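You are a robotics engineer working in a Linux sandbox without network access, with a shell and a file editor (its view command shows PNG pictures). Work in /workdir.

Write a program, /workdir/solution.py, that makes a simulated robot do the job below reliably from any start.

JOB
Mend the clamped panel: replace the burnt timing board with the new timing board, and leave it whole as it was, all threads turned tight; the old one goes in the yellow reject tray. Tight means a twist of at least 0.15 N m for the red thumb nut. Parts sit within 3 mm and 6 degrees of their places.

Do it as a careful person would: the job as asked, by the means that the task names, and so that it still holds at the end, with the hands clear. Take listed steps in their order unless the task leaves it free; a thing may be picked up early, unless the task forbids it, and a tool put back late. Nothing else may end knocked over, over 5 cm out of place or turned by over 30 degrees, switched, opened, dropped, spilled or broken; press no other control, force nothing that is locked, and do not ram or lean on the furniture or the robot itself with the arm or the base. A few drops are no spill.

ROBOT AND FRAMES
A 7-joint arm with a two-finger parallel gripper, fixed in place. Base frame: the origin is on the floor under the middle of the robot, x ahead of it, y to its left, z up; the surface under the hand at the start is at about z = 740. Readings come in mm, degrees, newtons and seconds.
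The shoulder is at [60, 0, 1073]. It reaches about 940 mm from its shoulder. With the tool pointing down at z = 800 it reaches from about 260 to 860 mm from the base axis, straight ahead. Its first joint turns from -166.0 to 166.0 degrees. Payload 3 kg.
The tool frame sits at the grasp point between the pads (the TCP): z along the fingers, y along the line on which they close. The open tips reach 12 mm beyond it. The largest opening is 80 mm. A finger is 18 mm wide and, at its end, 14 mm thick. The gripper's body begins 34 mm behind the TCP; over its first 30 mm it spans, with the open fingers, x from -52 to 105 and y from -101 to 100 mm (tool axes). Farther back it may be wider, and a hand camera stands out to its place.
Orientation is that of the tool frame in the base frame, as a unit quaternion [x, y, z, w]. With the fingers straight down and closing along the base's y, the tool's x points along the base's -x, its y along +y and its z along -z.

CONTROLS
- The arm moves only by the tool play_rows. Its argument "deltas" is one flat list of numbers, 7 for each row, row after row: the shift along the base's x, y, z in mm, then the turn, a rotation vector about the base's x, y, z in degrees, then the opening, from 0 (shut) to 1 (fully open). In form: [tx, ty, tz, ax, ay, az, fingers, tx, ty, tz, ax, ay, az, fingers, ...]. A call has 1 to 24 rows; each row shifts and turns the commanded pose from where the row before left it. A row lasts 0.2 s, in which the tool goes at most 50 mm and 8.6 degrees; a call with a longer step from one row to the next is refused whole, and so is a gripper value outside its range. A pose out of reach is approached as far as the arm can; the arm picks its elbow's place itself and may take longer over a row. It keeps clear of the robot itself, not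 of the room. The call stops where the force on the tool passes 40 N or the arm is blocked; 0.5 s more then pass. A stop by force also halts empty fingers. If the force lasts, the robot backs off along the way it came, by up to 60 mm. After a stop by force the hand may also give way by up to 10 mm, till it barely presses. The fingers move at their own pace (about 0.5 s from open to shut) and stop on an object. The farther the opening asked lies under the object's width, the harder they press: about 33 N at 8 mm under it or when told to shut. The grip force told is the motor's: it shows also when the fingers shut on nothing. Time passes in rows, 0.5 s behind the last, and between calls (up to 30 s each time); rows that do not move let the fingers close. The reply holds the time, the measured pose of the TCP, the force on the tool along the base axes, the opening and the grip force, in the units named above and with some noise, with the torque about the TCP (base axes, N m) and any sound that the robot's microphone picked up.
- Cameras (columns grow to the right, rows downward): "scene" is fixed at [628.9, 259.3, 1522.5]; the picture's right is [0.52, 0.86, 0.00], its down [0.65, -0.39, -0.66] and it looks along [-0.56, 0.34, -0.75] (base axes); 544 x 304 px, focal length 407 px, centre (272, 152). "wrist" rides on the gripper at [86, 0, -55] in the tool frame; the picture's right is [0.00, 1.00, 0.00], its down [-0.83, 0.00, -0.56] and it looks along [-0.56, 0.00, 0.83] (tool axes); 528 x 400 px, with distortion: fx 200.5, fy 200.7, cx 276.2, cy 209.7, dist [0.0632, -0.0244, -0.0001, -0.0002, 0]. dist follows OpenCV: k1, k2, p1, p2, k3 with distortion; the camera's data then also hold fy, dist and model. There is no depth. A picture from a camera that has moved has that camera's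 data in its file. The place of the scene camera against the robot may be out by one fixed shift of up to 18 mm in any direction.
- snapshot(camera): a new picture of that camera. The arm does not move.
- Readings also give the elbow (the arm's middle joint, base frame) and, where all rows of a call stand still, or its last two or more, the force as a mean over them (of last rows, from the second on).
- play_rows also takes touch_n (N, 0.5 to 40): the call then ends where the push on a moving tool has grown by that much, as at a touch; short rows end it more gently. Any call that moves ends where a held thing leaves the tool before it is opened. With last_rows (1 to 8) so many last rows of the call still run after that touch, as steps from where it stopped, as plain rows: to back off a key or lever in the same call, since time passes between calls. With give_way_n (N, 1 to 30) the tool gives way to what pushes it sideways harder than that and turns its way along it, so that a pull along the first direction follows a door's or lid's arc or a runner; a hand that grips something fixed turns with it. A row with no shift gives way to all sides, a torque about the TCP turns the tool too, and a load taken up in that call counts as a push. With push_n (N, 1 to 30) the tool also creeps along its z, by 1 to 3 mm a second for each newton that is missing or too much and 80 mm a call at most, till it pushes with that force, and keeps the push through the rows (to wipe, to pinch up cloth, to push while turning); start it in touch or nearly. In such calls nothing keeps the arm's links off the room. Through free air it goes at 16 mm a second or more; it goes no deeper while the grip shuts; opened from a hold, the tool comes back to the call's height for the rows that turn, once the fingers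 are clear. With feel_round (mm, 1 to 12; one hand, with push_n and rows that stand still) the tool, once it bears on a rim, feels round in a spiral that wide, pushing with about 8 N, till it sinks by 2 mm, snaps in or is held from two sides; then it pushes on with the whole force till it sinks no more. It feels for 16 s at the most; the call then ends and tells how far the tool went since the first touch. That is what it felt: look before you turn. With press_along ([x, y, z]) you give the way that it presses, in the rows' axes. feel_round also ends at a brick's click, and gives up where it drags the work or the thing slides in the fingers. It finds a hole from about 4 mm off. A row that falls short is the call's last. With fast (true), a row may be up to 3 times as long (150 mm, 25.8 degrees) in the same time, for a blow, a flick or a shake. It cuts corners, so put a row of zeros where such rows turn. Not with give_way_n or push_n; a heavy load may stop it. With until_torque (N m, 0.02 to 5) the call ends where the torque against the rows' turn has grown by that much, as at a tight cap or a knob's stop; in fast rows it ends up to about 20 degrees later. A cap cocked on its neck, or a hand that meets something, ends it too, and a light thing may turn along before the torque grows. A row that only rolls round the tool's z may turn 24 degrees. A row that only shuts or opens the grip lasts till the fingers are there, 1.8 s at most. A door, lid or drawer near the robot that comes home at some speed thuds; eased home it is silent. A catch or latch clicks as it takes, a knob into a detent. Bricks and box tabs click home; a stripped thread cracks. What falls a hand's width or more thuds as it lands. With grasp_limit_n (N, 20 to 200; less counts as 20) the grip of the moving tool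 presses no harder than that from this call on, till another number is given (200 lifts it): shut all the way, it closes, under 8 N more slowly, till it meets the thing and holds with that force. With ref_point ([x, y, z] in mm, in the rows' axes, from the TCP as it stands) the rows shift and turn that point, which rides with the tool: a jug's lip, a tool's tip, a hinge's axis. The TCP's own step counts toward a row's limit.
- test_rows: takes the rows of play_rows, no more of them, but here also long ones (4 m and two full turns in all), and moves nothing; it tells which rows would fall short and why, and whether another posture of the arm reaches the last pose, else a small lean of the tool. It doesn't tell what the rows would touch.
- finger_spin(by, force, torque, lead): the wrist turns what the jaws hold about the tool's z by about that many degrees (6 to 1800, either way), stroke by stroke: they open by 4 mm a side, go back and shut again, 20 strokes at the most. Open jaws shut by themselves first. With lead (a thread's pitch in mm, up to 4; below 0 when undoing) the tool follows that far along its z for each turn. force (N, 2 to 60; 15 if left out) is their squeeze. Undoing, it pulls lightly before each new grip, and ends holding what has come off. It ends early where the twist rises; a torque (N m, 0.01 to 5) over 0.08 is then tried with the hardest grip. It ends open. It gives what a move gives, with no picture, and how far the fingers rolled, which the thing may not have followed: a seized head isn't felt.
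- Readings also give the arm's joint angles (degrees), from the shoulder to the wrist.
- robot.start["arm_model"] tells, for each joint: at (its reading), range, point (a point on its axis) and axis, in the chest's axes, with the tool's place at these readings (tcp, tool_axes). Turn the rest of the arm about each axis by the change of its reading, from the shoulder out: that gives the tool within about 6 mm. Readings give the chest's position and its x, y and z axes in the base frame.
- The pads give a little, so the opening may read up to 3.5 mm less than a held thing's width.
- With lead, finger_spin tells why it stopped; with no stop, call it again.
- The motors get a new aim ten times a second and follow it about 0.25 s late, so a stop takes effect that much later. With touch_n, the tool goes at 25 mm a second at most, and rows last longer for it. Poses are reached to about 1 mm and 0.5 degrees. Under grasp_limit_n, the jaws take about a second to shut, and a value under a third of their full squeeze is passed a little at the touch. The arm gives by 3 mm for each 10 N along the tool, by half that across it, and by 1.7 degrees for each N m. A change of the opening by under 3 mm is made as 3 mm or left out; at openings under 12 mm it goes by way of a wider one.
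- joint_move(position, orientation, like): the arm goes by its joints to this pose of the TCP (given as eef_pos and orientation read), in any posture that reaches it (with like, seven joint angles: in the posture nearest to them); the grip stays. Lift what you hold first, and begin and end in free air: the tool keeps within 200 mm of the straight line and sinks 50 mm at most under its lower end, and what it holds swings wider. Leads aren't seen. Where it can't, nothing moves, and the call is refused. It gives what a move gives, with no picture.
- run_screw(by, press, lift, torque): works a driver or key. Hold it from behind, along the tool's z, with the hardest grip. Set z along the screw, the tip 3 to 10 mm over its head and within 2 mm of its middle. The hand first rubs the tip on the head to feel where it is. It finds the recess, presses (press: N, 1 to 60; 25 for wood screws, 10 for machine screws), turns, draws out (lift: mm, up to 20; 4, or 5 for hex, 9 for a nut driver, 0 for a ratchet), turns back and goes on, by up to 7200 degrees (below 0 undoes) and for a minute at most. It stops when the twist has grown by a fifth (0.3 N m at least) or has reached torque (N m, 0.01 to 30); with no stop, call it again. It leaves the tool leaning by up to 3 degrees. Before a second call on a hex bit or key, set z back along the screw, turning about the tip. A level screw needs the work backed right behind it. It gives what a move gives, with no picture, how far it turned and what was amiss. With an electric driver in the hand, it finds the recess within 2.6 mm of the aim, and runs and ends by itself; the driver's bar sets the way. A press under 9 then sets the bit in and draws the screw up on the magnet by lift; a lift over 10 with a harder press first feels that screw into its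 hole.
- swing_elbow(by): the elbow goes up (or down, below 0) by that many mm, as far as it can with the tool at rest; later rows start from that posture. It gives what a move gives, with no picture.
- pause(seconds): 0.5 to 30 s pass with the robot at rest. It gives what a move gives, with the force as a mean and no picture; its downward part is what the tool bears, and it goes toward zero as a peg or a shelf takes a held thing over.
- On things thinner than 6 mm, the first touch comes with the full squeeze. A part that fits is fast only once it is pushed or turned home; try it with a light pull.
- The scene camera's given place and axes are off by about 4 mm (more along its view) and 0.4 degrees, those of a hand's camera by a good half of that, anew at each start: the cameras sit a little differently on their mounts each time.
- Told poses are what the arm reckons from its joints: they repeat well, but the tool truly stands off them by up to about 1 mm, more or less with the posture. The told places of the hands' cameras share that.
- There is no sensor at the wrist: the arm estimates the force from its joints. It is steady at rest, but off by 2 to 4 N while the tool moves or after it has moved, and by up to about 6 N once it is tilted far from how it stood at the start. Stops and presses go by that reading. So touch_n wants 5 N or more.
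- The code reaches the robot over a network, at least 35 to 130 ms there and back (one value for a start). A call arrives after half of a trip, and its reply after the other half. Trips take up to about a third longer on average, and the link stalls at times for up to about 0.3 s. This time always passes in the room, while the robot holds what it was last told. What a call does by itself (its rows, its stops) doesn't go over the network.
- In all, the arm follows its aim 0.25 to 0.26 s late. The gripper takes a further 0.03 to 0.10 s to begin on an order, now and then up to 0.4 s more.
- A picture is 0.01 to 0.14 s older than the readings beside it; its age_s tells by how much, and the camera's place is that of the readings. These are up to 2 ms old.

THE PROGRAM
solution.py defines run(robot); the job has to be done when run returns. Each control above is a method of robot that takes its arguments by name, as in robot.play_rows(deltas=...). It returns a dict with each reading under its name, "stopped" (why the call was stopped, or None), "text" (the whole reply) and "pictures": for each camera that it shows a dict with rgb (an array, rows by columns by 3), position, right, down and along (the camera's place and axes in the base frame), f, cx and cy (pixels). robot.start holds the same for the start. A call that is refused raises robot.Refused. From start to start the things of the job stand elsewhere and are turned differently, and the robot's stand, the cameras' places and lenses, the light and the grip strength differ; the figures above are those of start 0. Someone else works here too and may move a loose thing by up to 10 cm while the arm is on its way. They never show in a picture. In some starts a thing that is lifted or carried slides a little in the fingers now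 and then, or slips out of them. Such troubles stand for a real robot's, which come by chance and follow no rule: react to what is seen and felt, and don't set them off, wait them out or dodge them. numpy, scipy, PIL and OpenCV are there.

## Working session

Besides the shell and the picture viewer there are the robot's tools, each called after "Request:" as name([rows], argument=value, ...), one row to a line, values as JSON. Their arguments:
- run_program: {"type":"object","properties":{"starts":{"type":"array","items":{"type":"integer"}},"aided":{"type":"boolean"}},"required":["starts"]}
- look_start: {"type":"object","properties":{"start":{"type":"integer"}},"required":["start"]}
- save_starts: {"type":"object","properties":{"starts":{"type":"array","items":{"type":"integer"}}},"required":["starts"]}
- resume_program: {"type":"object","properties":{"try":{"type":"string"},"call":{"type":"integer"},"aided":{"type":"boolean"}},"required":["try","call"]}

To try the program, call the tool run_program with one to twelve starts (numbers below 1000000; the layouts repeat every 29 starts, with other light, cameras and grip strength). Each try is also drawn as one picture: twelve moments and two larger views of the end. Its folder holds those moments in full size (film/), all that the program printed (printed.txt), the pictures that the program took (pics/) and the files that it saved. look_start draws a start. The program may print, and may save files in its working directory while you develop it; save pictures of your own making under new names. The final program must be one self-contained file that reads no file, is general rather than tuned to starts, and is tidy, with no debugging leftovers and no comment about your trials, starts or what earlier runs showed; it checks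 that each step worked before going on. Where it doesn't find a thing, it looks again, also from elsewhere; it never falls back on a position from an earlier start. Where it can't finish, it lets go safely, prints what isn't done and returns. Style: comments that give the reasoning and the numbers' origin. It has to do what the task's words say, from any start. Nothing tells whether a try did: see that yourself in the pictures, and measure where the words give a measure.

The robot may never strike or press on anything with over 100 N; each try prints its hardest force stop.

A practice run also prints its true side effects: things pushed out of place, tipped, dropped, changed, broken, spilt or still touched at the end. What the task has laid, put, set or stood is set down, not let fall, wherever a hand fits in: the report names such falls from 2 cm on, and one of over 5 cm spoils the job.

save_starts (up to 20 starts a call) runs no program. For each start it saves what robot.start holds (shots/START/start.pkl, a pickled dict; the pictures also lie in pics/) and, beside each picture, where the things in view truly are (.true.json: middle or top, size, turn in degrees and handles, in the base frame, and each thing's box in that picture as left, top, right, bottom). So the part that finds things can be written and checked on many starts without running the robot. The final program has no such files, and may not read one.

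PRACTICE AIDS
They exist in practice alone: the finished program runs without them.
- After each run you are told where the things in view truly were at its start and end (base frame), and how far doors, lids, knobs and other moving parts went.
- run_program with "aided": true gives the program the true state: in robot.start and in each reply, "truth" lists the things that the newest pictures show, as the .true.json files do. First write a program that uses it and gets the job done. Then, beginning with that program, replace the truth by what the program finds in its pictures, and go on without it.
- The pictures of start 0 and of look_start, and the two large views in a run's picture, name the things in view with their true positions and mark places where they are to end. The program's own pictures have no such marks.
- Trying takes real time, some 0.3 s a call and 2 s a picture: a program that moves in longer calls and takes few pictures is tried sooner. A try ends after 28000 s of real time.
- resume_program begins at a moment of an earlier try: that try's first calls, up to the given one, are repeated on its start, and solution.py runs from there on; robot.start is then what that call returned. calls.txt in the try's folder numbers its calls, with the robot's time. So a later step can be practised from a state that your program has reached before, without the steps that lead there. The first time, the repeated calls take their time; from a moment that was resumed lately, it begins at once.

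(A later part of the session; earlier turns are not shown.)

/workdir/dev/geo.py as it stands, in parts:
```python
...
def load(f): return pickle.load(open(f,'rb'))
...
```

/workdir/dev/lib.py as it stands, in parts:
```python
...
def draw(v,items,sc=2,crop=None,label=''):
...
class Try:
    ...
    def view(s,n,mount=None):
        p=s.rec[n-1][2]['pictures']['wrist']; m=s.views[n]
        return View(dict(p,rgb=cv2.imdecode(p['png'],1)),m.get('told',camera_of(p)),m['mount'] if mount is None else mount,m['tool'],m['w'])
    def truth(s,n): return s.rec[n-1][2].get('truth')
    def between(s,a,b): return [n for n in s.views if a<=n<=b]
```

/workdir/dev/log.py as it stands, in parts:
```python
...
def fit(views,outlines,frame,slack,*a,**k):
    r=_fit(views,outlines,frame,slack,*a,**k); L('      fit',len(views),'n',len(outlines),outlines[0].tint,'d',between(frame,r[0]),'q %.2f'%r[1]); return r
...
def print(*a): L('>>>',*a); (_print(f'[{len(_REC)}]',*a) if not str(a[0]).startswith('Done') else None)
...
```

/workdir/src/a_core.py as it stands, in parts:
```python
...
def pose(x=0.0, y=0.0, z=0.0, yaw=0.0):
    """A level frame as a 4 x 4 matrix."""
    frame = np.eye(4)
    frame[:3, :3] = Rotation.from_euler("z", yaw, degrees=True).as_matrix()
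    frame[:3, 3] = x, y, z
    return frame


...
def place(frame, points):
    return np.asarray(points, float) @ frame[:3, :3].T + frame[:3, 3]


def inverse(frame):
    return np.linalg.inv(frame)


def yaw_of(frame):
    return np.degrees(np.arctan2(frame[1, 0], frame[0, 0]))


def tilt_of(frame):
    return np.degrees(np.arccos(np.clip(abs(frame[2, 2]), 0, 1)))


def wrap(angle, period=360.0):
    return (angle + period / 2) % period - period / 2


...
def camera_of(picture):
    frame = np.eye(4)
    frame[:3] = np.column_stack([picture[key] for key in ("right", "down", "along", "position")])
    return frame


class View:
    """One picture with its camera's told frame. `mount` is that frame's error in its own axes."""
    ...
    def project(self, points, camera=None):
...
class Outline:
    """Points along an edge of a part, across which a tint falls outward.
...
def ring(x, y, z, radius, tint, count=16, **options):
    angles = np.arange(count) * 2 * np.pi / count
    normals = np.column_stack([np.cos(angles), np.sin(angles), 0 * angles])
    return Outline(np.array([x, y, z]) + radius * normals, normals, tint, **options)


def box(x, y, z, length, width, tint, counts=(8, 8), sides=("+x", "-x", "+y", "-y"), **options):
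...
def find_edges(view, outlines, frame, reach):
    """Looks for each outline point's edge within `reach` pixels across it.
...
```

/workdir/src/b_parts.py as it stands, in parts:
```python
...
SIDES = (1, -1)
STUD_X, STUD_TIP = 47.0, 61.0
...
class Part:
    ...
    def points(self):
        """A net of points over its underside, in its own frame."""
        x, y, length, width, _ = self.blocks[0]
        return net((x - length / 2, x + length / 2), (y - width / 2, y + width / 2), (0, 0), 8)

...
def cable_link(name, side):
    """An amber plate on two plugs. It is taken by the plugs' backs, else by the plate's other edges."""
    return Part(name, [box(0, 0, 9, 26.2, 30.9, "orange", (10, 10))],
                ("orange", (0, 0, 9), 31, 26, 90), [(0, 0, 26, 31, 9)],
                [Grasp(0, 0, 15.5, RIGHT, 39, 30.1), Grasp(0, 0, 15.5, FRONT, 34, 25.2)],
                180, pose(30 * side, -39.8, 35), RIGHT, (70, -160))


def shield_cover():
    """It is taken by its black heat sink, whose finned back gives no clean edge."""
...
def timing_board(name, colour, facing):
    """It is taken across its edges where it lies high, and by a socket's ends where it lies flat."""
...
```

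View /workdir/pics/m.png

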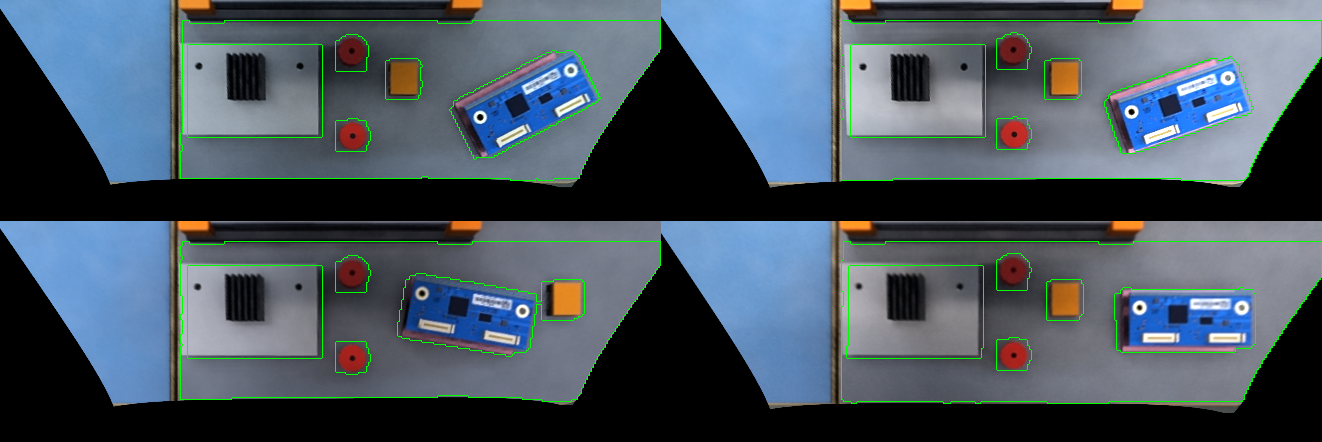

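```bash
cd /workdir; W=190 dev/lg 027_start11 "Done: lay the burnt" | grep -v settled | head -42; echo; W=190 dev/lg 027_start31 "Done: lay the burnt" | grep -v settled | head -34
```

```text
[240 385s] >>> Done: lay the burnt board in the reject tray
[242 387s] located new timing board [282.34 -119.81 18.36 4.62 1.72] | est-true [0. -0.77 -0.54] true yaw 5.0 tilt 0
[247 393s] feel short -0.1 p [362.7 582.9 766.1] F [0.5, 0.6, -0.4]
[249 394s] holds new timing board g 0 w 49.0 in [0.4 -10. 7.9] sight [0.4 -10. 7.9 0.1 0.3] TRUE in hand [0.4 -0.1 5. ] yaw -0 tilt 0
[252 401s] hold check new timing board doubt 0.0 sight [0.2 -9.9 8.1 -0. 0.4] TRUE in hand [0. -0.6 5.6] yaw -0 tilt 0
[252 401s] lined up; tool home [79.35 702.24 779.71 0.03 0.47]
[255 406s] feel short 4.9 p [78.7 701.8 784.6] F [1.0, 1.5, 0.9]
[259 412s] located new timing board [-0.72 -0.45 32.35 0.05 3.51] | est-true [-0.08 -0.12 -0.87] true yaw 0.0 tilt 0
[259 412s] >>> While trying to fit the new timing board: the new timing board doesn't sit in its place.
[262 416s] located new timing board [-0.64 -0.44 32.27 0.2 3.53] | est-true [0.02 -0.1 -0.95] true yaw 0.0 tilt 0
[267 422s] feel short 1.2 p [49.3 684.1 785.1] F [2.4, 1.1, 0.0]
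[270 424s] holds new timing board g 1 w 31.0 in [-28.4 -29.6 13.2] sight [-28.4 -29.6 13.2 -90.1 2.6] TRUE in hand [-18.8 -29.7 10.2] yaw 90 tilt 0
[273 428s] hold check new timing board doubt 0.0 sight [-26.6 -29.8 12. -92.2 3.5] TRUE in hand [-19. -30.3 10.1] yaw 90 tilt 3
[273 428s] lined up; tool home [48.26 687.88 784.42 -92.1 3.56]
[278 433s] feel short 30.9 p [48. 688.8 815.3] F [0.8, 0.3, -2.0]
[281 435s] hold check new timing board doubt 0.0 sight [-26.4 -29.7 11.6 -92.6 3.9] TRUE in hand [-19.1 -29.7 10. ] yaw 90 tilt 3
[281 435s] lined up; tool home [48.33 688.42 784.07 -92.55 3.92]
[286 441s] feel short 31.3 p [50.1 689.5 815.4] F [0.7, 2.1, 2.3]
[289 444s] hold check new timing board doubt 0.0 sight [-26.2 -29.7 11.3 -92.9 4.4] TRUE in hand [-18.8 -30.2 10.2] yaw 90 tilt 3
[289 444s] lined up; tool home [48.17 688.68 783.51 -92.83 4.47]
[293 448s] feel short 32.0 p [47. 689.4 815.5] F [1.7, -0.1, -0.8]
[296 451s] hold check new timing board doubt 0.0 sight [-26.2 -29.8 11.2 -93.1 4.9] TRUE in hand [-19.3 -29.7 9.8] yaw 91 tilt 3
[296 451s] lined up; tool home [48.1 688.99 783.61 -93. 4.98]
[302 457s] feel short 31.9 p [48.6 690.6 815.5] F [1.3, -0.1, 0.0]
[305 459s] hold check new timing board doubt 0.0 sight [-26.3 -29.8 10.9 -92.9 5.6] TRUE in hand [-18.7 -30.7 10. ] yaw 91 tilt 3
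[305 459s] lined up; tool home [48.06 689.17 783.63 -92.8 5.64]
[309 464s] feel short 31.8 p [47.3 688.4 815.4] F [2.3, 2.1, -0.4]
[312 467s] hold check new timing board doubt 0.0 sight [-26.7 -29.6 10.9 -92.2 6.2] TRUE in hand [-18.5 -30.1 9.1] yaw 91 tilt 3
[312 467s] lined up; tool home [48.63 688.33 784.2 -92.05 6.24]
[316 471s] feel short 31.5 p [47.7 689.5 815.7] F [0.0, -0.2, 2.0]
[319 474s] hold check new timing board doubt 0.0 sight [-26.5 -29.7 10.7 -92.5 6.6] TRUE in hand [-18.3 -30. 9.9] yaw 90 tilt 3
[319 474s] lined up; tool home [48.63 688.72 784.03 -92.4 6.7 ]
[322 478s] feel short 31.6 p [49.8 687.7 815.6] F [1.4, 1.9, 2.0]
[323 478s] >>> While trying to fit the new timing board: the new timing board doesn't go in.
[325 482s] spots new timing board []
[328 488s] feel short 31.4 p [47.9 687.7 814. ] F [0.5, 1.9, 0.2]
[332 493s] feel short 31.1 p [47.5 686.7 813.7] F [1.9, -0.1, 0.6]
[335 497s] feel short 61.8 p [47.7 686.8 813.7] F [1.3, -2.2, 0.5]
[337 500s] >>> Stopped: the new timing board can't be laid down. Not done: fit the new timing board; plug in the left cable link; plug in the right cable link; put the shield cover on; tight

[242 367s] >>> Done: lay the burnt board in the reject tray
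[244 370s] located new timing board [272.56 -146.62 17.61 31.67 0.73] | est-true [0.26 -0.96 -0.44] true yaw -13.0 tilt 0
[249 375s] feel short -0.5 p [647.6 211.2 765.9] F [1.7, 2.0, -1.5]
[251 376s] holds new timing board g 0 w 48.8 in [-0.3 -10.1 7.7] sight [-0.3 -10.1 7.7 0.2 0.2] TRUE in hand [-0.8 -0.7 4.9] yaw 0 tilt 0
[254 383s] hold check new timing board doubt 0.0 sight [-0.4 -10.1 7.7 0.1 0.3] TRUE in hand [-1.2 -0.7 5.1] yaw -0 tilt 0
[254 383s] lined up; tool home [554.08 509.68 779.61 -45.06 0.22]
[258 388s] feel short 5.7 p [554.3 510.1 785.3] F [0.0, 0.9, 1.5]
[262 394s] located new timing board [-0.24 0.17 32.31 0.01 3.8 ] | est-true [-0.04 -0.48 -0.46] true yaw -45.0 tilt 0
[262 394s] >>> While trying to fit the new timing board: the new timing board doesn't sit in its place.
[265 398s] located new timing board [-0.01 0.39 32.29 -0.02 2.94] | est-true [0.29 -0.45 -0.33] true yaw -45.0 tilt 0
[265 398s] >>> Done: fit the new timing board
[267 401s] located left cable link [109.94 -160.04 -0.07 0.33 0.28] | est-true [0.33 -1.46 0.94] true yaw -45.0 tilt 0
[272 407s] feel short 0.3 p [525.8 326.1 755.7] F [0.7, 1.0, 0.4]
[274 408s] holds left cable link g 0 w 30.0 in [-1.1 -0.2 15.8] sight [-0.7 -0.2 15.7 -0.8 1.4] TRUE in hand [-1.9 -0.8 10.7] yaw -0 tilt 1
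[277 414s] hold check left cable link doubt 1.2 sight [-0.7 -0.2 15.7 -0.8 1.4] TRUE in hand [-2.3 -0.4 10.2] yaw -0 tilt 1
[277 414s] >>> While trying to plug in the left cable link: the left cable link has slid in the fingers.
[279 417s] spots left cable link [[110.0, -160.0], [110.0, -196.0], [142.0, -176.0]]
[281 424s] feel short -1.5 p [527.1 325. 754.8] F [1.3, 1.7, 2.4]
[285 427s] located left cable link [111.02 -160.24 -0.43 -0.06 0.71] | est-true [-0.07 -1.4 0.58] true yaw -45.0 tilt 0
[291 433s] feel short 0.4 p [526.2 325.4 755.3] F [-0.8, 3.4, 0.0]
[293 434s] holds left cable link g 0 w 30.0 in [-0.7 -0.2 15.9] sight [-0.7 -0.2 15.4 -0.8 2.2] TRUE in hand [-0.5 -0.2 10.3] yaw 0 tilt 1
[296 440s] hold check left cable link doubt 0.8 sight [-0.7 -0.2 15.4 -0.8 2.2] TRUE in hand [-1.3 -0.5 10.2] yaw 0 tilt 1
[296 440s] lined up; tool home [511.89 509.84 791.43 -45.1 0.03]
[298 444s] feel short -0.4 p [512.2 510. 791. ] F [-0.5, 1.5, 2.9]
[299 449s] . {'touch_n': 22} p [512.1, 510.3, 789.6] F [-3.2, -2.8, 22.8] Tz 0.13 w 30.0 ['heard: snap'] 
[303 453s] located left cable link [-29.87 -40.21 35.6 -0.13 0.83] | est-true [0.65 -0.86 0.51] true yaw -45.0 tilt 0
[303 453s] >>> Done: plug in the left cable link
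[305 455s] located right cable link [70.31 -159.57 -0.26 0.01 0.21] | est-true [0.7 -1.03 0.74] true yaw -45.0 tilt 0
[309 460s] feel short -0.1 p [497.7 355.5 755.2] F [0.1, 1.3, 0.4]
[311 461s] holds right cable link g 0 w 30.0 in [0.1 0.3 15.4] sight [0.3 0.3 15.3 1.1 1.1] TRUE in hand [-0.2 -0.5 9.2] yaw -0 tilt 2
[314 466s] hold check right cable link doubt 1.6 sight [0.3 0.3 15.3 1.1 1.1] TRUE in hand [-0.2 -0.4 9.4] yaw -0 tilt 2
[314 466s] >>> While trying to plug in the right cable link: the right cable link has slid in the fingers.
[316 470s] spots right cable link [[70.0, -160.0], [94.0, -186.0], [104.0, -150.0]]
[318 477s] feel short -1.5 p [497.3 355.7 754.4] F [1.4, -0.2, -0.9]
```

```bash
cd /workdir; cat > /tmp/a.py <<'E'
exec(open('/workdir/dev/lib.py').read())
B=timing_board('new timing board','blue',0); Lk=cable_link('l',1)
ims=[]
t=Try('027_start11')
for n,held in ((259,0),(273,1),(319,1)):
    v=t.view(n); d=t.views[n]
    fr=d['parts']['new timing board']
    f2,q,_=fit([v],B.outlines,fr,(3,3,3,5,5,5),(9,6,4,2.5)); print(n,between(fr,f2),q)
    c=v.project(place(f2,(0,-10,0))); x0=int(np.clip(c[0]-150,0,228)); y0=int(np.clip(c[1]-110,0,180))
    ims.append(draw(v,[(B.outlines,f2)],2,(x0,y0,x0+300,y0+220),str(n)))
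t=Try('027_start31')
for n in (311,314):
    v=t.view(n); d=t.views[n]; fr=d['parts']['right cable link']
    f2,q,_=fit([v],Lk.outlines,fr,(1.5,1.5,.5,1,1,2),(9,6,4,2.5)); print(n,between(fr,f2),q)
    ims.append(draw(v,[(Lk.outlines,f2)],4,(200,205,350,315),str(n)))
ims.append(ims[0]*0)
cv2.imwrite('pics/m.png',np.vstack([np.hstack(ims[:3]),np.hstack(ims[3:])])[...,::-1])
E
python /tmp/a.py
```

```text
259 [-0.77 -0.43  0.89  3.72  0.36 -0.  ] 0.8958333333333334
273 [ 0.18 -1.7   1.26  0.64  1.31  1.99] 0.6986301369863014
319 [ 0.02 -0.17  0.22  0.43  0.2   0.3 ] 0.6
311 [-0.35 -0.07  0.51  1.52  2.38 -0.8 ] 0.6153846153846154
314 [-0.29 -0.16  0.79  2.17  2.65 -1.08] 0.8
```

View /workdir/pics/m.png

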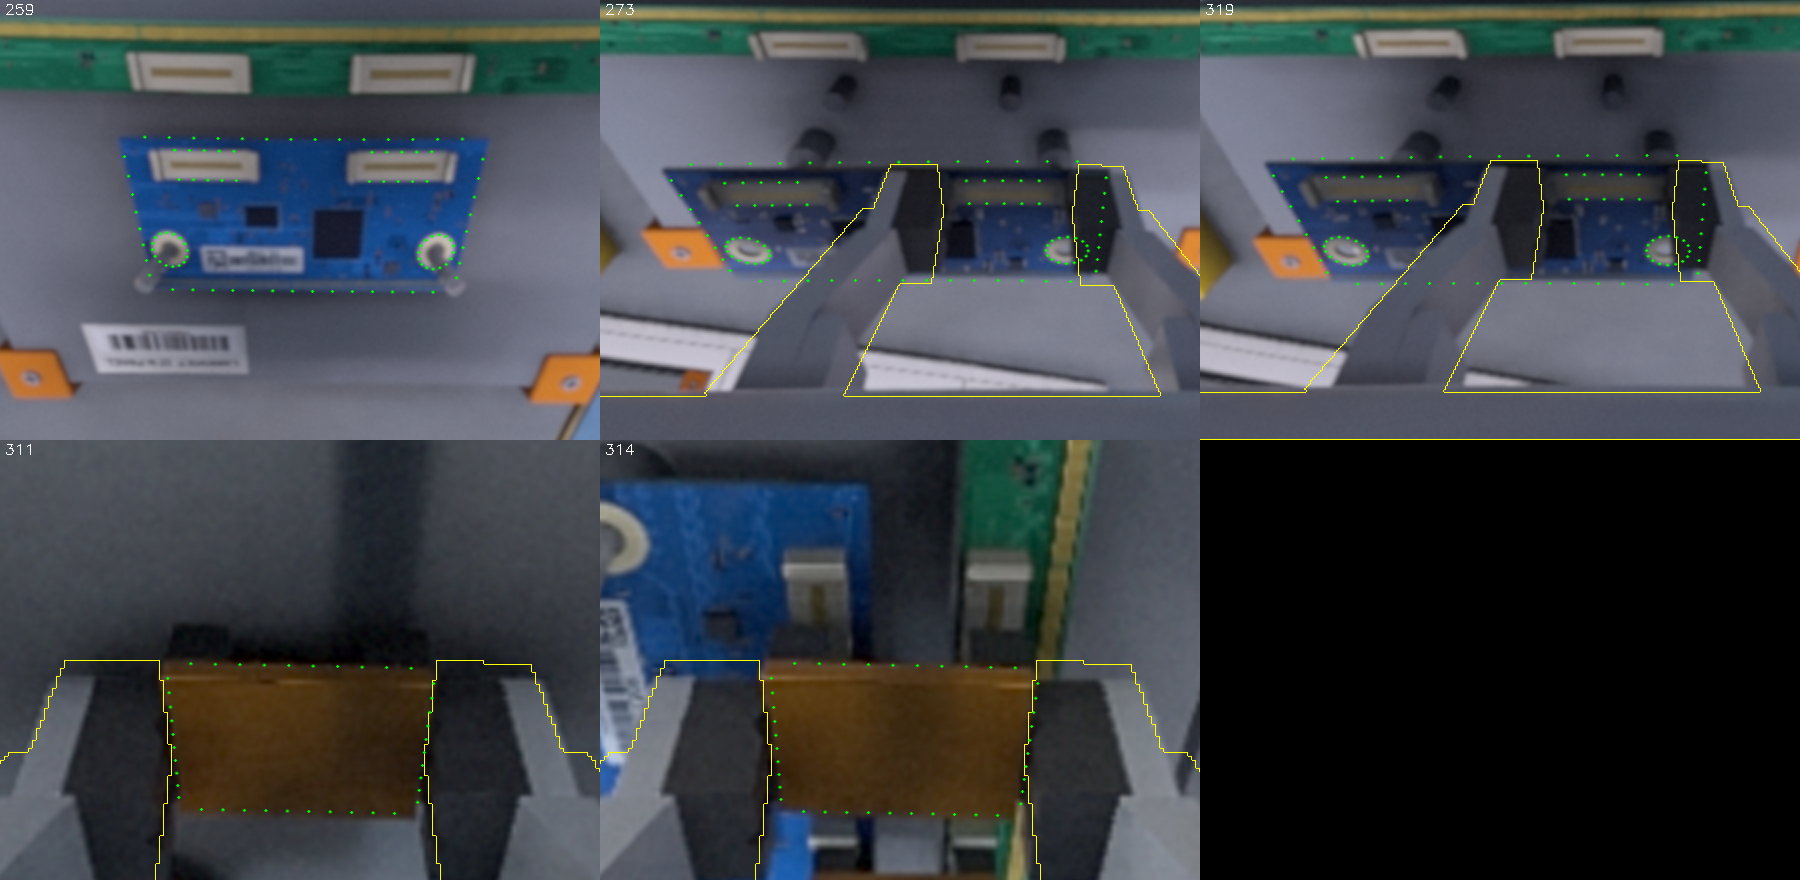

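```bash
cd /workdir; cat > dev/bench.py <<'E'
exec(open('/workdir/dev/lib.py').read())
import re,os
# gather 'located' and in-hand views with truth
def key(n): return {'nut':'red thumb nut','link':'amber cable link','cover':'shield cover'}.get(n.split()[-1],n)
def gather():
    S=[]
    for d in sorted(glob.glob('/workdir/runs/0[12][67]_*/log.txt')):
        name=d.split('/')[-2]
        if name.startswith('026'): continue
        t=Try(name); g=None
        for line in open(d):
            m=re.match(r'\[(\d+) \d+s\] (located|holds|hold check) (.*?) (\[|g (\d)|doubt)',line)
            if not m: continue
            n=int(m[1]); kind=m[2]; part=m[3]
            if m[5]: g=int(m[5])
            if n not in t.views or not t.truth(n): continue
            V=t.views[n]; fr=V['parts'][part]
            T=[x for x in t.truth(n) if key(part) in x['name'] and 'centre' in x]
            if not T or fr is None: continue
            x=min(T,key=lambda x:np.linalg.norm(fr[:3,3]-x['centre']))
            S.append(dict(run=name,n=n,kind=kind,part=part,g=g,pic=t.rec[n-1][2]['pictures']['wrist'],V=V,true=x))
    pickle.dump(S,open('/workdir/dev/bench.pkl','wb')); return S
def view_of(s):
    p=s['pic']; m=s['V']; return View(dict(p,rgb=cv2.imdecode(p['png'],1)),m.get('told',camera_of(p)),m['mount'],m['tool'],m['w'])
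S=pickle.load(open('/workdir/dev/bench.pkl','rb')) if os.path.exists('/workdir/dev/bench.pkl') else gather()
def true_frame(s,mid):
    x=s['true']; return pose(*x['centre'],x['yaw'])@pose(*-np.array(mid))
E
cat > /tmp/a.py <<'E'
exec(open('/workdir/dev/bench.py').read())
print(len(S), [s['true'] for s in S if 'new' in s['part']][0])
def outl(colour,bw,sw,sy=-27.8,sd=8.2,L=112,Wd=50,sz=5):
    return ([box(0, -10, 1.6, L, Wd, colour, (14, 8),wall=bw)]+ [ring(STUD_X * side, 0, 1.6, 6.1, "cream", 16) for side in SIDES]
      + [box(30 * side, sy, sz, 27, sd, "cream", (5, 1), ("+y", "-y"),wall=sw) for side in SIDES])
G={}
for s in S:
    if 'board' not in s['part'] or s['true'].get('tilt'): continue
    v=view_of(s); fr=true_frame(s,(0,-10,3.0)); 
    if abs(wrap(yaw_of(fr)-yaw_of(s['V']['parts'][s['part']])))>10: continue
    side=int(round(wrap(yaw_of(v.tool)-yaw_of(fr))/90))
    G.setdefault((s['part'][:3],s['kind']=='located',side),[]).append((v,fr))
for bw,sw in ((0,0),(1.6,0),(0,3.4),(1.6,3.4),(None,None),(1.6,None)):
    print('walls',bw,sw)
    for k,L in sorted(G.items()):
        E=[]
        for v,fr in L[:14]:
            o=outl('blue' if k[0]=='new' else 'green',bw,sw); f,q,_=fit([v],o,fr,(4,4,1.5,3,3,5)); e=between(fr,f).reshape(2,3)@fr[:3,:3]; E.append(np.r_[e.ravel(),q])
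        print('  ',k,len(L),np.mean(E,0).round(1),np.std(E,0)[3:5].round(1))
E
python /tmp/a.py
```

```text
744 {'name': 'new timing board', 'centre': [339.0, 569.0, 761.0], 'size': [112.0, 50.0, 5.0], 'yaw': -14.0, 'tilt': 0, 'foot_top_z': [758.0, 763.0]}
walls 0 0
   ('bur', False, -1) 10 [-0.  -1.2  0.9  2.5  0.8  1.2  0.6] [0.3 0.4]
   ('bur', True, -1) 34 [-0.1 -0.3  0.1  2.3  0.1  0.1  0.9] [0.5 0.2]
   ('new', False, -1) 1 [-0.  -1.   0.4  2.8  0.7  1.2  0.6] [0. 0.]
   ('new', False, 0) 30 [-0.3 -0.   0.4  0.1  0.1  0.   0.9] [0.3 0.2]
   ('new', True, -1) 20 [ 0.1 -0.1  0.5  3.2  0.3  0.1  0.9] [0.2 0.2]
   ('new', True, 0) 17 [ 0.  -0.1  0.2  0.8 -0.1 -0.1  1. ] [0.2 0.1]
walls 1.6 0
   ('bur', False, -1) 10 [ 0.  -1.3  0.9  2.5  0.8  1.3  0.6] [0.3 0.3]
   ('bur', True, -1) 34 [-0.  -0.3  0.1  2.6  0.2  0.1  0.9] [0.6 0.2]
   ('new', False, -1) 1 [-0.  -0.9  0.4  2.9  0.6  1.1  0.6] [0. 0.]
   ('new', False, 0) 30 [-0.5 -0.   0.2 -0.6  0.1  0.   0.8] [0.4 0.2]
   ('new', True, -1) 20 [ 0.1 -0.   0.5  3.5  0.2  0.1  0.9] [0.3 0.2]
   ('new', True, 0) 17 [ 0.  -0.1  0.2  0.8 -0.1 -0.1  1. ] [0.2 0.1]
walls 0 3.4
   ('bur', False, -1) 10 [-0.   0.4 -0.1 -1.6 -0.3 -0.5  0.4] [1.6 0.8]
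   ('bur', True, -1) 34 [-0.1 -0.2 -0.   1.6  0.2  0.1  0.9] [0.7 0.1]
   ('new', False, -1) 1 [ 0.1  0.4 -0.4  0.4 -0.2 -0.1  0.5] [0. 0.]
   ('new', False, 0) 30 [-0.1 -0.2  0.5  0.1 -0.   0.   0.8] [0.3 0.2]
   ('new', True, -1) 20 [0.1 0.  0.5 2.9 0.2 0.1 0.9] [0.2 0.2]
   ('new', True, 0) 17 [ 0.  -0.1  0.3  1.  -0.2 -0.1  1. ] [0.3 0.1]
walls 1.6 3.4
   ('bur', False, -1) 10 [-0.   0.4 -0.1 -1.9 -0.4 -0.6  0.5] [1.5 0.7]
   ('bur', True, -1) 34 [-0.1 -0.1 -0.1  1.7  0.1  0.1  0.9] [0.8 0.2]
   ('new', False, -1) 1 [-0.4  2.1 -1.6 -2.1 -1.9 -2.5  0.6] [0. 0.]
   ('new', False, 0) 30 [-0.2 -0.1  0.5 -0.1 -0.   0.   0.7] [0.5 0.2]
   ('new', True, -1) 20 [0.1 0.1 0.4 2.9 0.2 0.1 0.9] [0.4 0.2]
   ('new', True, 0) 17 [ 0.  -0.1  0.3  1.  -0.2 -0.1  1. ] [0.3 0.1]
walls None None
   ('bur', False, -1) 10 [ 0.  -1.8  1.2  3.   1.2  1.9  0.7] [0.4 0.3]
   ('bur', True, -1) 34 [-0.1 -0.4  0.2  2.4  0.1  0.   0.9] [0.4 0.2]
   ('new', False, -1) 1 [ 0.  -1.3  0.6  3.2  0.9  1.6  0.7] [0. 0.]
   ('new', False, 0) 30 [-0.1 -0.1  0.5  0.2  0.  -0.   0.9] [0.4 0.2]
   ('new', True, -1) 20 [ 0.1 -0.2  0.6  3.1  0.2  0.1  0.9] [0.2 0.2]
   ('new', True, 0) 17 [ 0.  -0.1  0.2  0.9 -0.1 -0.1  1. ] [0.3 0.1]
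walls 1.6 None
   ('bur', False, -1) 10 [ 0.  -1.8  1.2  3.   1.2  1.9  0.6] [0.4 0.3]
   ('bur', True, -1) 34 [-0.  -0.2  0.   2.1  0.2  0.1  0.9] [0.8 0.3]
   ('new', False, -1) 1 [-0.   0.9 -0.8 -0.3 -0.7 -1.   0.5] [0. 0.]
   ('new', False, 0) 30 [-0.5 -0.   0.2 -0.6  0.   0.   0.8] [0.5 0.2]
   ('new', True, -1) 20 [0.2 0.  0.5 3.3 0.2 0.1 0.9] [0.2 0.2]
   ('new', True, 0) 17 [ 0.  -0.1  0.2  0.9 -0.1 -0.1  1. ] [0.3 0.1]
```

```bash
cd /workdir; cat >> dev/bench.py <<'E'
def offsets(L,groups,reach=3.5):
    """per group: normal and z offset, split by facing"""
    for name,og in groups.items():
        R={True:[],False:[]}
        for v,fr,colour in L:
            o=og(colour); P,ac,edge,w,_=find_edges(v,[o],fr,reach)
            if not len(P): continue
            idx=[np.argmin(np.linalg.norm(o.points[:,:2]-p[:2],axis=1)) for p in P]; N=o.normals[idx]
            f=lambda Q: np.sum(v.project(place(fr,Q))*ac,1)
            fa=np.sum((place(inverse(fr),v.camera[:3,3])-P)*N,1)>0
            rows=np.column_stack([f(P+N)-f(P),f(P+[0,0,1])-f(P),edge-f(P)])
            for k in R: R[k]+=list(rows[fa==k])
        out=[]
        for k in (False,True):
            A=np.array(R[k])
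            if len(A)<20: out.append('-'); continue
            w=np.ones(len(A))
            for _ in range(6):
                x=np.linalg.solve((A[:,:2].T*w)@A[:,:2]+np.diag([.1,3]),(A[:,:2].T*w)@A[:,2]); r=A[:,:2]@x-A[:,2]; w=1/(1+(r/.8)**2)
            out.append('n %.2f z %.2f mad %.2f (%d, slope %.2f±%.2f)'%(*x,np.median(abs(r)),len(A),np.mean(A[:,1]/A[:,0]),np.std(A[:,1]/A[:,0])))
        print(name,'| away',out[0],'| facing',out[1])
E
cat > /tmp/a.py <<'E'
exec(open('/workdir/dev/bench.py').read())
L=[]
for s in S:
    if 'board' not in s['part'] or s['true'].get('tilt'): continue
    fr=true_frame(s,(0,-10,2.5)); H=s['V']['panel']@pose(0,0,31.5)
    if abs(wrap(yaw_of(fr)-yaw_of(s['V']['parts'][s['part']])))>10: continue
    if np.linalg.norm(between(H,fr)[:3])<1.5: print(between(H,fr)[:3].round(1),end='') if len(L)%12==0 else 0; fr=H
    L.append((view_of(s),fr,'blue' if 'new' in s['part'] else 'green'))
print(len(L))
G={}
for sd in ('+x','-x','+y','-y'): G['board'+sd]=lambda c,sd=sd: box(0,-10,1.6,112,50,c,(14,8),(sd,))
for sx in (1,-1): G['ring%d'%sx]=lambda c,sx=sx: ring(47*sx,0,1.6,6.1,'cream',16)
for sd in ('+y','-y'): G['sock'+sd]=lambda c,sd=sd: Outline(*[np.vstack([getattr(box(30*sx,-27.8,5,27,8.2,'cream',(5,1),(sd,)),a) for sx in SIDES]) for a in ('points','normals')],'cream')
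offsets(L,G)
E
python /tmp/a.py
```

```text
[0.5 0.3 0.5][ 0.5 -0.4  0.4][-0.6 -0.5  1.1][-0.3  0.1  0.6]112
board+x | away n -0.13 z 0.27 mad 0.52 (516, slope 0.44±0.33) | facing n -0.09 z -0.26 mad 0.91 (182, slope -0.47±0.02)
board-x | away n -0.15 z 0.06 mad 0.54 (646, slope 0.97±0.80) | facing -
board+y | away n 0.19 z 0.24 mad 0.66 (1108, slope 0.47±0.28) | facing -
board-y | away n -0.07 z 0.48 mad 0.75 (465, slope 0.30±0.12) | facing n 0.03 z 0.72 mad 0.50 (673, slope -0.16±0.15)
ring1 | away n -0.08 z 0.27 mad 0.66 (856, slope 0.38±0.36) | facing n 0.09 z 0.47 mad 0.59 (705, slope -0.39±0.39)
ring-1 | away n -0.03 z -0.03 mad 0.51 (781, slope 0.70±0.63) | facing n 0.01 z -0.07 mad 0.54 (744, slope -0.66±0.59)
sock+y | away n -0.30 z -0.64 mad 0.52 (546, slope 0.39±0.41) | facing n -0.00 z -0.27 mad 0.67 (402, slope -0.18±0.07)
sock-y | away n -0.00 z -0.36 mad 0.70 (413, slope 0.28±0.11) | facing n 0.26 z -0.62 mad 0.46 (536, slope -0.33±0.40)
```

```bash
cd /workdir; cat > /tmp/a.py <<'E'
exec(open('/workdir/dev/bench.py').read())
def board(colour,mode):
    if mode==0: return timing_board('b',colour,0).outlines
    return ([box(0, -9.9, 1.8, 111.7, 50.1, colour, (14, 8))]+ [ring(STUD_X * side, 0, 1.7, 6.1, "cream", 16) for side in SIDES]
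      + [box(30 * side, -28.0, 4.5, 27, 8.2, "cream", (5, 1), ("+y", "-y"),weight=1 if mode==1 else .3) for side in SIDES])
G={}; anchor=None
for s in S:
    if s['kind']=='located': continue
    v=view_of(s)
    if s['kind']=='holds': anchor=inverse(v.tool)@s['V']['parts'][s['part']]
    G.setdefault((s['part'].split()[-1],s['g']),[]).append((s,v,anchor))
for k,L in G.items():
    if k[0] not in('board','cover'): continue
    print(k,len(L),'true tilts',np.bincount([s['true']['tilt'] for s,_,_ in L]))
    mid=(0,-10,2.5) if k[0]=='board' else (0,-22,15.5)
    for mode in ((0,1,2) if k[0]=='board' else (0,)):
      for slack in (None,(3,3,3,5,5,5),(2,2,1,1,1,2),(2,2,.5,.5,.5,1)):
        if slack is None and mode: continue
        E=[]
        for s,v,a in L:
            o=board('blue' if 'new' in s['part'] else 'green',mode) if k[0]=='board' else shield_cover().outlines
            f,q=(v.tool@a,0) if slack is None else fit([v],o,v.tool@a,slack,(9,6,4,2.5))[:2]
            E.append(np.r_[(place(f,mid)-s['true']['centre'])@f[:3,:3],wrap(yaw_of(f)-s['true']['yaw']),tilt_of(f)-s['true']['tilt'],q])
        print('  ',mode,slack,np.mean(E,0).round(1),np.std(E,0).round(1),'minq %.2f'%np.min(E,0)[5])
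E
python /tmp/a.py
```

```text
('cover', 0) 58 true tilts [13 14  6 25]
   0 None [ -2.7  -6.3   5.3 -26.4  -0.6   0. ] [ 4.2 10.2  6.8 40.9  1.7  0. ] minq 0.00
   0 (3, 3, 3, 5, 5, 5) [ -2.7  -6.8   4.8 -26.3   0.2   0.6] [ 4.2 10.3  7.  40.9  1.5  0.3] minq 0.00
   0 (2, 2, 1, 1, 1, 2) [ -2.7  -7.    4.9 -26.3  -0.2   0.5] [ 4.1 10.4  6.8 41.1  1.1  0.3] minq 0.00
   0 (2, 2, 0.5, 0.5, 0.5, 1) [ -2.6  -7.2   5.2 -26.3  -0.5   0.5] [ 4.  10.2  6.8 40.9  1.3  0.2] minq 0.00
('board', 1) 43 true tilts [16  2  7 14  0  2  1  1]
   0 None [  5.9 -12.6  -0.3 -27.2   0.1   0. ] [ 8.9 18.3  1.  41.3  1.9  0. ] minq 0.00
   0 (3, 3, 3, 5, 5, 5) [  6.  -13.4   0.  -26.1   0.6   0.5] [ 9.  17.8  1.  42.1  2.5  0.3] minq 0.00
   0 (2, 2, 1, 1, 1, 2) [  5.8 -13.1  -0.3 -26.5   0.    0.5] [ 9.  18.   0.8 41.8  2.2  0.3] minq 0.00
   0 (2, 2, 0.5, 0.5, 0.5, 1) [  5.6 -13.1  -0.4 -26.8   0.2   0.4] [ 9.2 18.   0.9 41.5  2.   0.3] minq 0.00
   1 (3, 3, 3, 5, 5, 5) [  5.9 -12.7  -0.1 -26.7   0.6   0.5] [ 9.1 18.1  0.8 41.8  2.   0.3] minq 0.00
   1 (2, 2, 1, 1, 1, 2) [  5.8 -12.6  -0.6 -26.9   0.    0.5] [ 9.  18.1  0.9 41.7  1.7  0.3] minq 0.00
   1 (2, 2, 0.5, 0.5, 0.5, 1) [  5.6 -12.8  -0.4 -27.    0.2   0.5] [ 9.1 18.3  0.8 41.4  1.8  0.3] minq 0.00
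   2 (3, 3, 3, 5, 5, 5) [  5.9 -12.6  -0.2 -26.9   0.8   0.5] [ 9.2 18.4  0.9 41.6  2.1  0.3] minq 0.00
   2 (2, 2, 1, 1, 1, 2) [  5.8 -12.5  -0.5 -27.1   0.2   0.5] [ 9.1 18.4  0.8 41.5  1.6  0.3] minq 0.00
   2 (2, 2, 0.5, 0.5, 0.5, 1) [  5.7 -12.6  -0.4 -27.2   0.2   0.4] [ 9.2 18.4  0.7 41.3  1.7  0.3] minq 0.00
('board', 0) 37 true tilts [36  1]
   0 None [10.   5.1 -1.4 29.8  1.   0. ] [14.4  7.4  2.1 43.   1.2  0. ] minq 0.00
   0 (3, 3, 3, 5, 5, 5) [ 9.3  5.7 -0.9 29.1  1.3  0.6] [13.6  8.3  1.9 41.9  1.9  0.3] minq 0.00
   0 (2, 2, 1, 1, 1, 2) [ 9.6  5.7 -1.  29.4  1.   0.6] [14.   8.3  1.7 42.4  1.2  0.4] minq 0.00
   0 (2, 2, 0.5, 0.5, 0.5, 1) [ 9.7  5.9 -1.3 29.7  1.   0.6] [14.1  8.6  2.  42.7  1.2  0.4] minq 0.00
   1 (3, 3, 3, 5, 5, 5) [ 9.4  5.8 -1.2 29.   1.6  0.6] [13.7  8.5  2.  41.7  1.9  0.3] minq 0.00
   1 (2, 2, 1, 1, 1, 2) [ 9.6  5.9 -1.  29.2  1.1  0.7] [14.   8.5  1.5 42.1  1.2  0.3] minq 0.00
   1 (2, 2, 0.5, 0.5, 0.5, 1) [ 9.7  6.1 -1.3 29.6  1.   0.6] [14.1  8.8  1.9 42.6  1.2  0.4] minq 0.00
   2 (3, 3, 3, 5, 5, 5) [ 9.6  5.6 -0.6 29.1  1.2  0.6] [13.8  8.3  1.7 41.8  1.6  0.3] minq 0.00
   2 (2, 2, 1, 1, 1, 2) [ 9.8  5.8 -0.9 29.4  1.1  0.6] [14.   8.5  1.6 42.3  1.3  0.3] minq 0.00
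   2 (2, 2, 0.5, 0.5, 0.5, 1) [ 9.8  6.2 -1.2 29.5  1.   0.6] [14.   9.1  1.9 42.5  1.2  0.3] minq 0.00
```

```bash
cd /workdir; sed -i "s/    if s\['kind'\]=='located': continue/    if s['kind']=='located' or s['run'].startswith('016'): continue/" /tmp/a.py; python /tmp/a.py
```

```text
('cover', 0) 39 true tilts [ 7 12  4 16]
   0 None [-0.1  0.3  1.   0.  -0.9  0. ] [0.6 0.5 1.1 0.3 1.8 0. ] minq 0.00
   0 (3, 3, 3, 5, 5, 5) [-0.2 -0.2  0.5  0.1 -0.4  0.7] [0.8 0.5 0.5 0.3 0.5 0. ] minq 0.64
   0 (2, 2, 1, 1, 1, 2) [-0.2 -0.3  0.5  0.1 -0.6  0.7] [0.7 0.5 0.5 0.3 0.6 0.1] minq 0.56
   0 (2, 2, 0.5, 0.5, 0.5, 1) [-0.1 -0.7  0.9  0.1 -0.8  0.6] [0.8 0.6 0.7 0.2 1.2 0.1] minq 0.29
('board', 1) 30 true tilts [11  1  6  8  0  2  1  1]
   0 None [ 0.  -0.6 -0.  -0.1  0.   0. ] [0.5 0.7 1.1 0.4 1.6 0. ] minq 0.00
   0 (3, 3, 3, 5, 5, 5) [ 0.1 -1.7  0.4  1.6 -0.1  0.6] [0.5 0.8 0.6 0.7 2.3 0.1] minq 0.56
   0 (2, 2, 1, 1, 1, 2) [-0.1 -1.3  0.1  1.  -0.1  0.6] [0.5 0.7 0.6 0.6 2.  0.1] minq 0.45
   0 (2, 2, 0.5, 0.5, 0.5, 1) [-0.4 -1.3 -0.1  0.5  0.2  0.5] [0.7 0.8 0.9 0.5 1.6 0.1] minq 0.34
   1 (3, 3, 3, 5, 5, 5) [-0.  -0.8 -0.1  0.8 -0.1  0.7] [0.5 0.7 0.6 0.6 1.4 0.1] minq 0.62
   1 (2, 2, 1, 1, 1, 2) [-0.1 -0.7 -0.2  0.5 -0.1  0.7] [0.5 0.6 0.6 0.5 1.2 0.1] minq 0.55
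   1 (2, 2, 0.5, 0.5, 0.5, 1) [-0.3 -0.8 -0.2  0.2  0.2  0.7] [0.6 0.7 0.7 0.4 1.3 0.1] minq 0.30
   2 (3, 3, 3, 5, 5, 5) [-0.1 -0.5 -0.2  0.4  0.2  0.7] [0.5 0.7 0.6 0.7 1.1 0.1] minq 0.52
   2 (2, 2, 1, 1, 1, 2) [-0.2 -0.4 -0.2  0.2  0.2  0.7] [0.5 0.6 0.6 0.6 0.9 0.1] minq 0.45
   2 (2, 2, 0.5, 0.5, 0.5, 1) [-0.3 -0.4 -0.2  0.   0.2  0.6] [0.6 0.8 0.7 0.5 1.1 0.2] minq 0.29
('board', 0) 25 true tilts [24  1]
   0 None [0.  0.  0.  0.  0.2 0. ] [0.6 0.5 0.6 0.4 0.2 0. ] minq 0.00
   0 (3, 3, 3, 5, 5, 5) [-0.1  0.1  0.   0.1  0.2  0.9] [0.5 0.4 0.7 0.3 0.2 0.1] minq 0.78
   0 (2, 2, 1, 1, 1, 2) [-0.1  0.1  0.   0.1  0.2  0.9] [0.5 0.4 0.6 0.3 0.2 0. ] minq 0.80
   0 (2, 2, 0.5, 0.5, 0.5, 1) [-0.1  0.1  0.1  0.1  0.2  0.9] [0.5 0.4 0.6 0.3 0.2 0. ] minq 0.76
   1 (3, 3, 3, 5, 5, 5) [-0.1  0.  -0.2  0.1  0.3  0.9] [0.5 0.4 0.6 0.4 0.2 0.1] minq 0.72
   1 (2, 2, 1, 1, 1, 2) [-0.1  0.  -0.2  0.1  0.3  0.9] [0.5 0.4 0.6 0.4 0.2 0. ] minq 0.76
   1 (2, 2, 0.5, 0.5, 0.5, 1) [-0.1  0.  -0.1  0.1  0.2  0.9] [0.5 0.4 0.6 0.4 0.2 0.1] minq 0.77
   2 (3, 3, 3, 5, 5, 5) [ 0.1 -0.1  0.   0.1  0.3  0.9] [0.5 0.4 0.6 0.4 0.3 0.1] minq 0.69
   2 (2, 2, 1, 1, 1, 2) [ 0.1 -0.1  0.1  0.1  0.2  0.9] [0.5 0.4 0.6 0.4 0.2 0. ] minq 0.77
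   2 (2, 2, 0.5, 0.5, 0.5, 1) [ 0.1 -0.1  0.1  0.1  0.2  0.9] [0.5 0.4 0.6 0.4 0.2 0.1] minq 0.77
```

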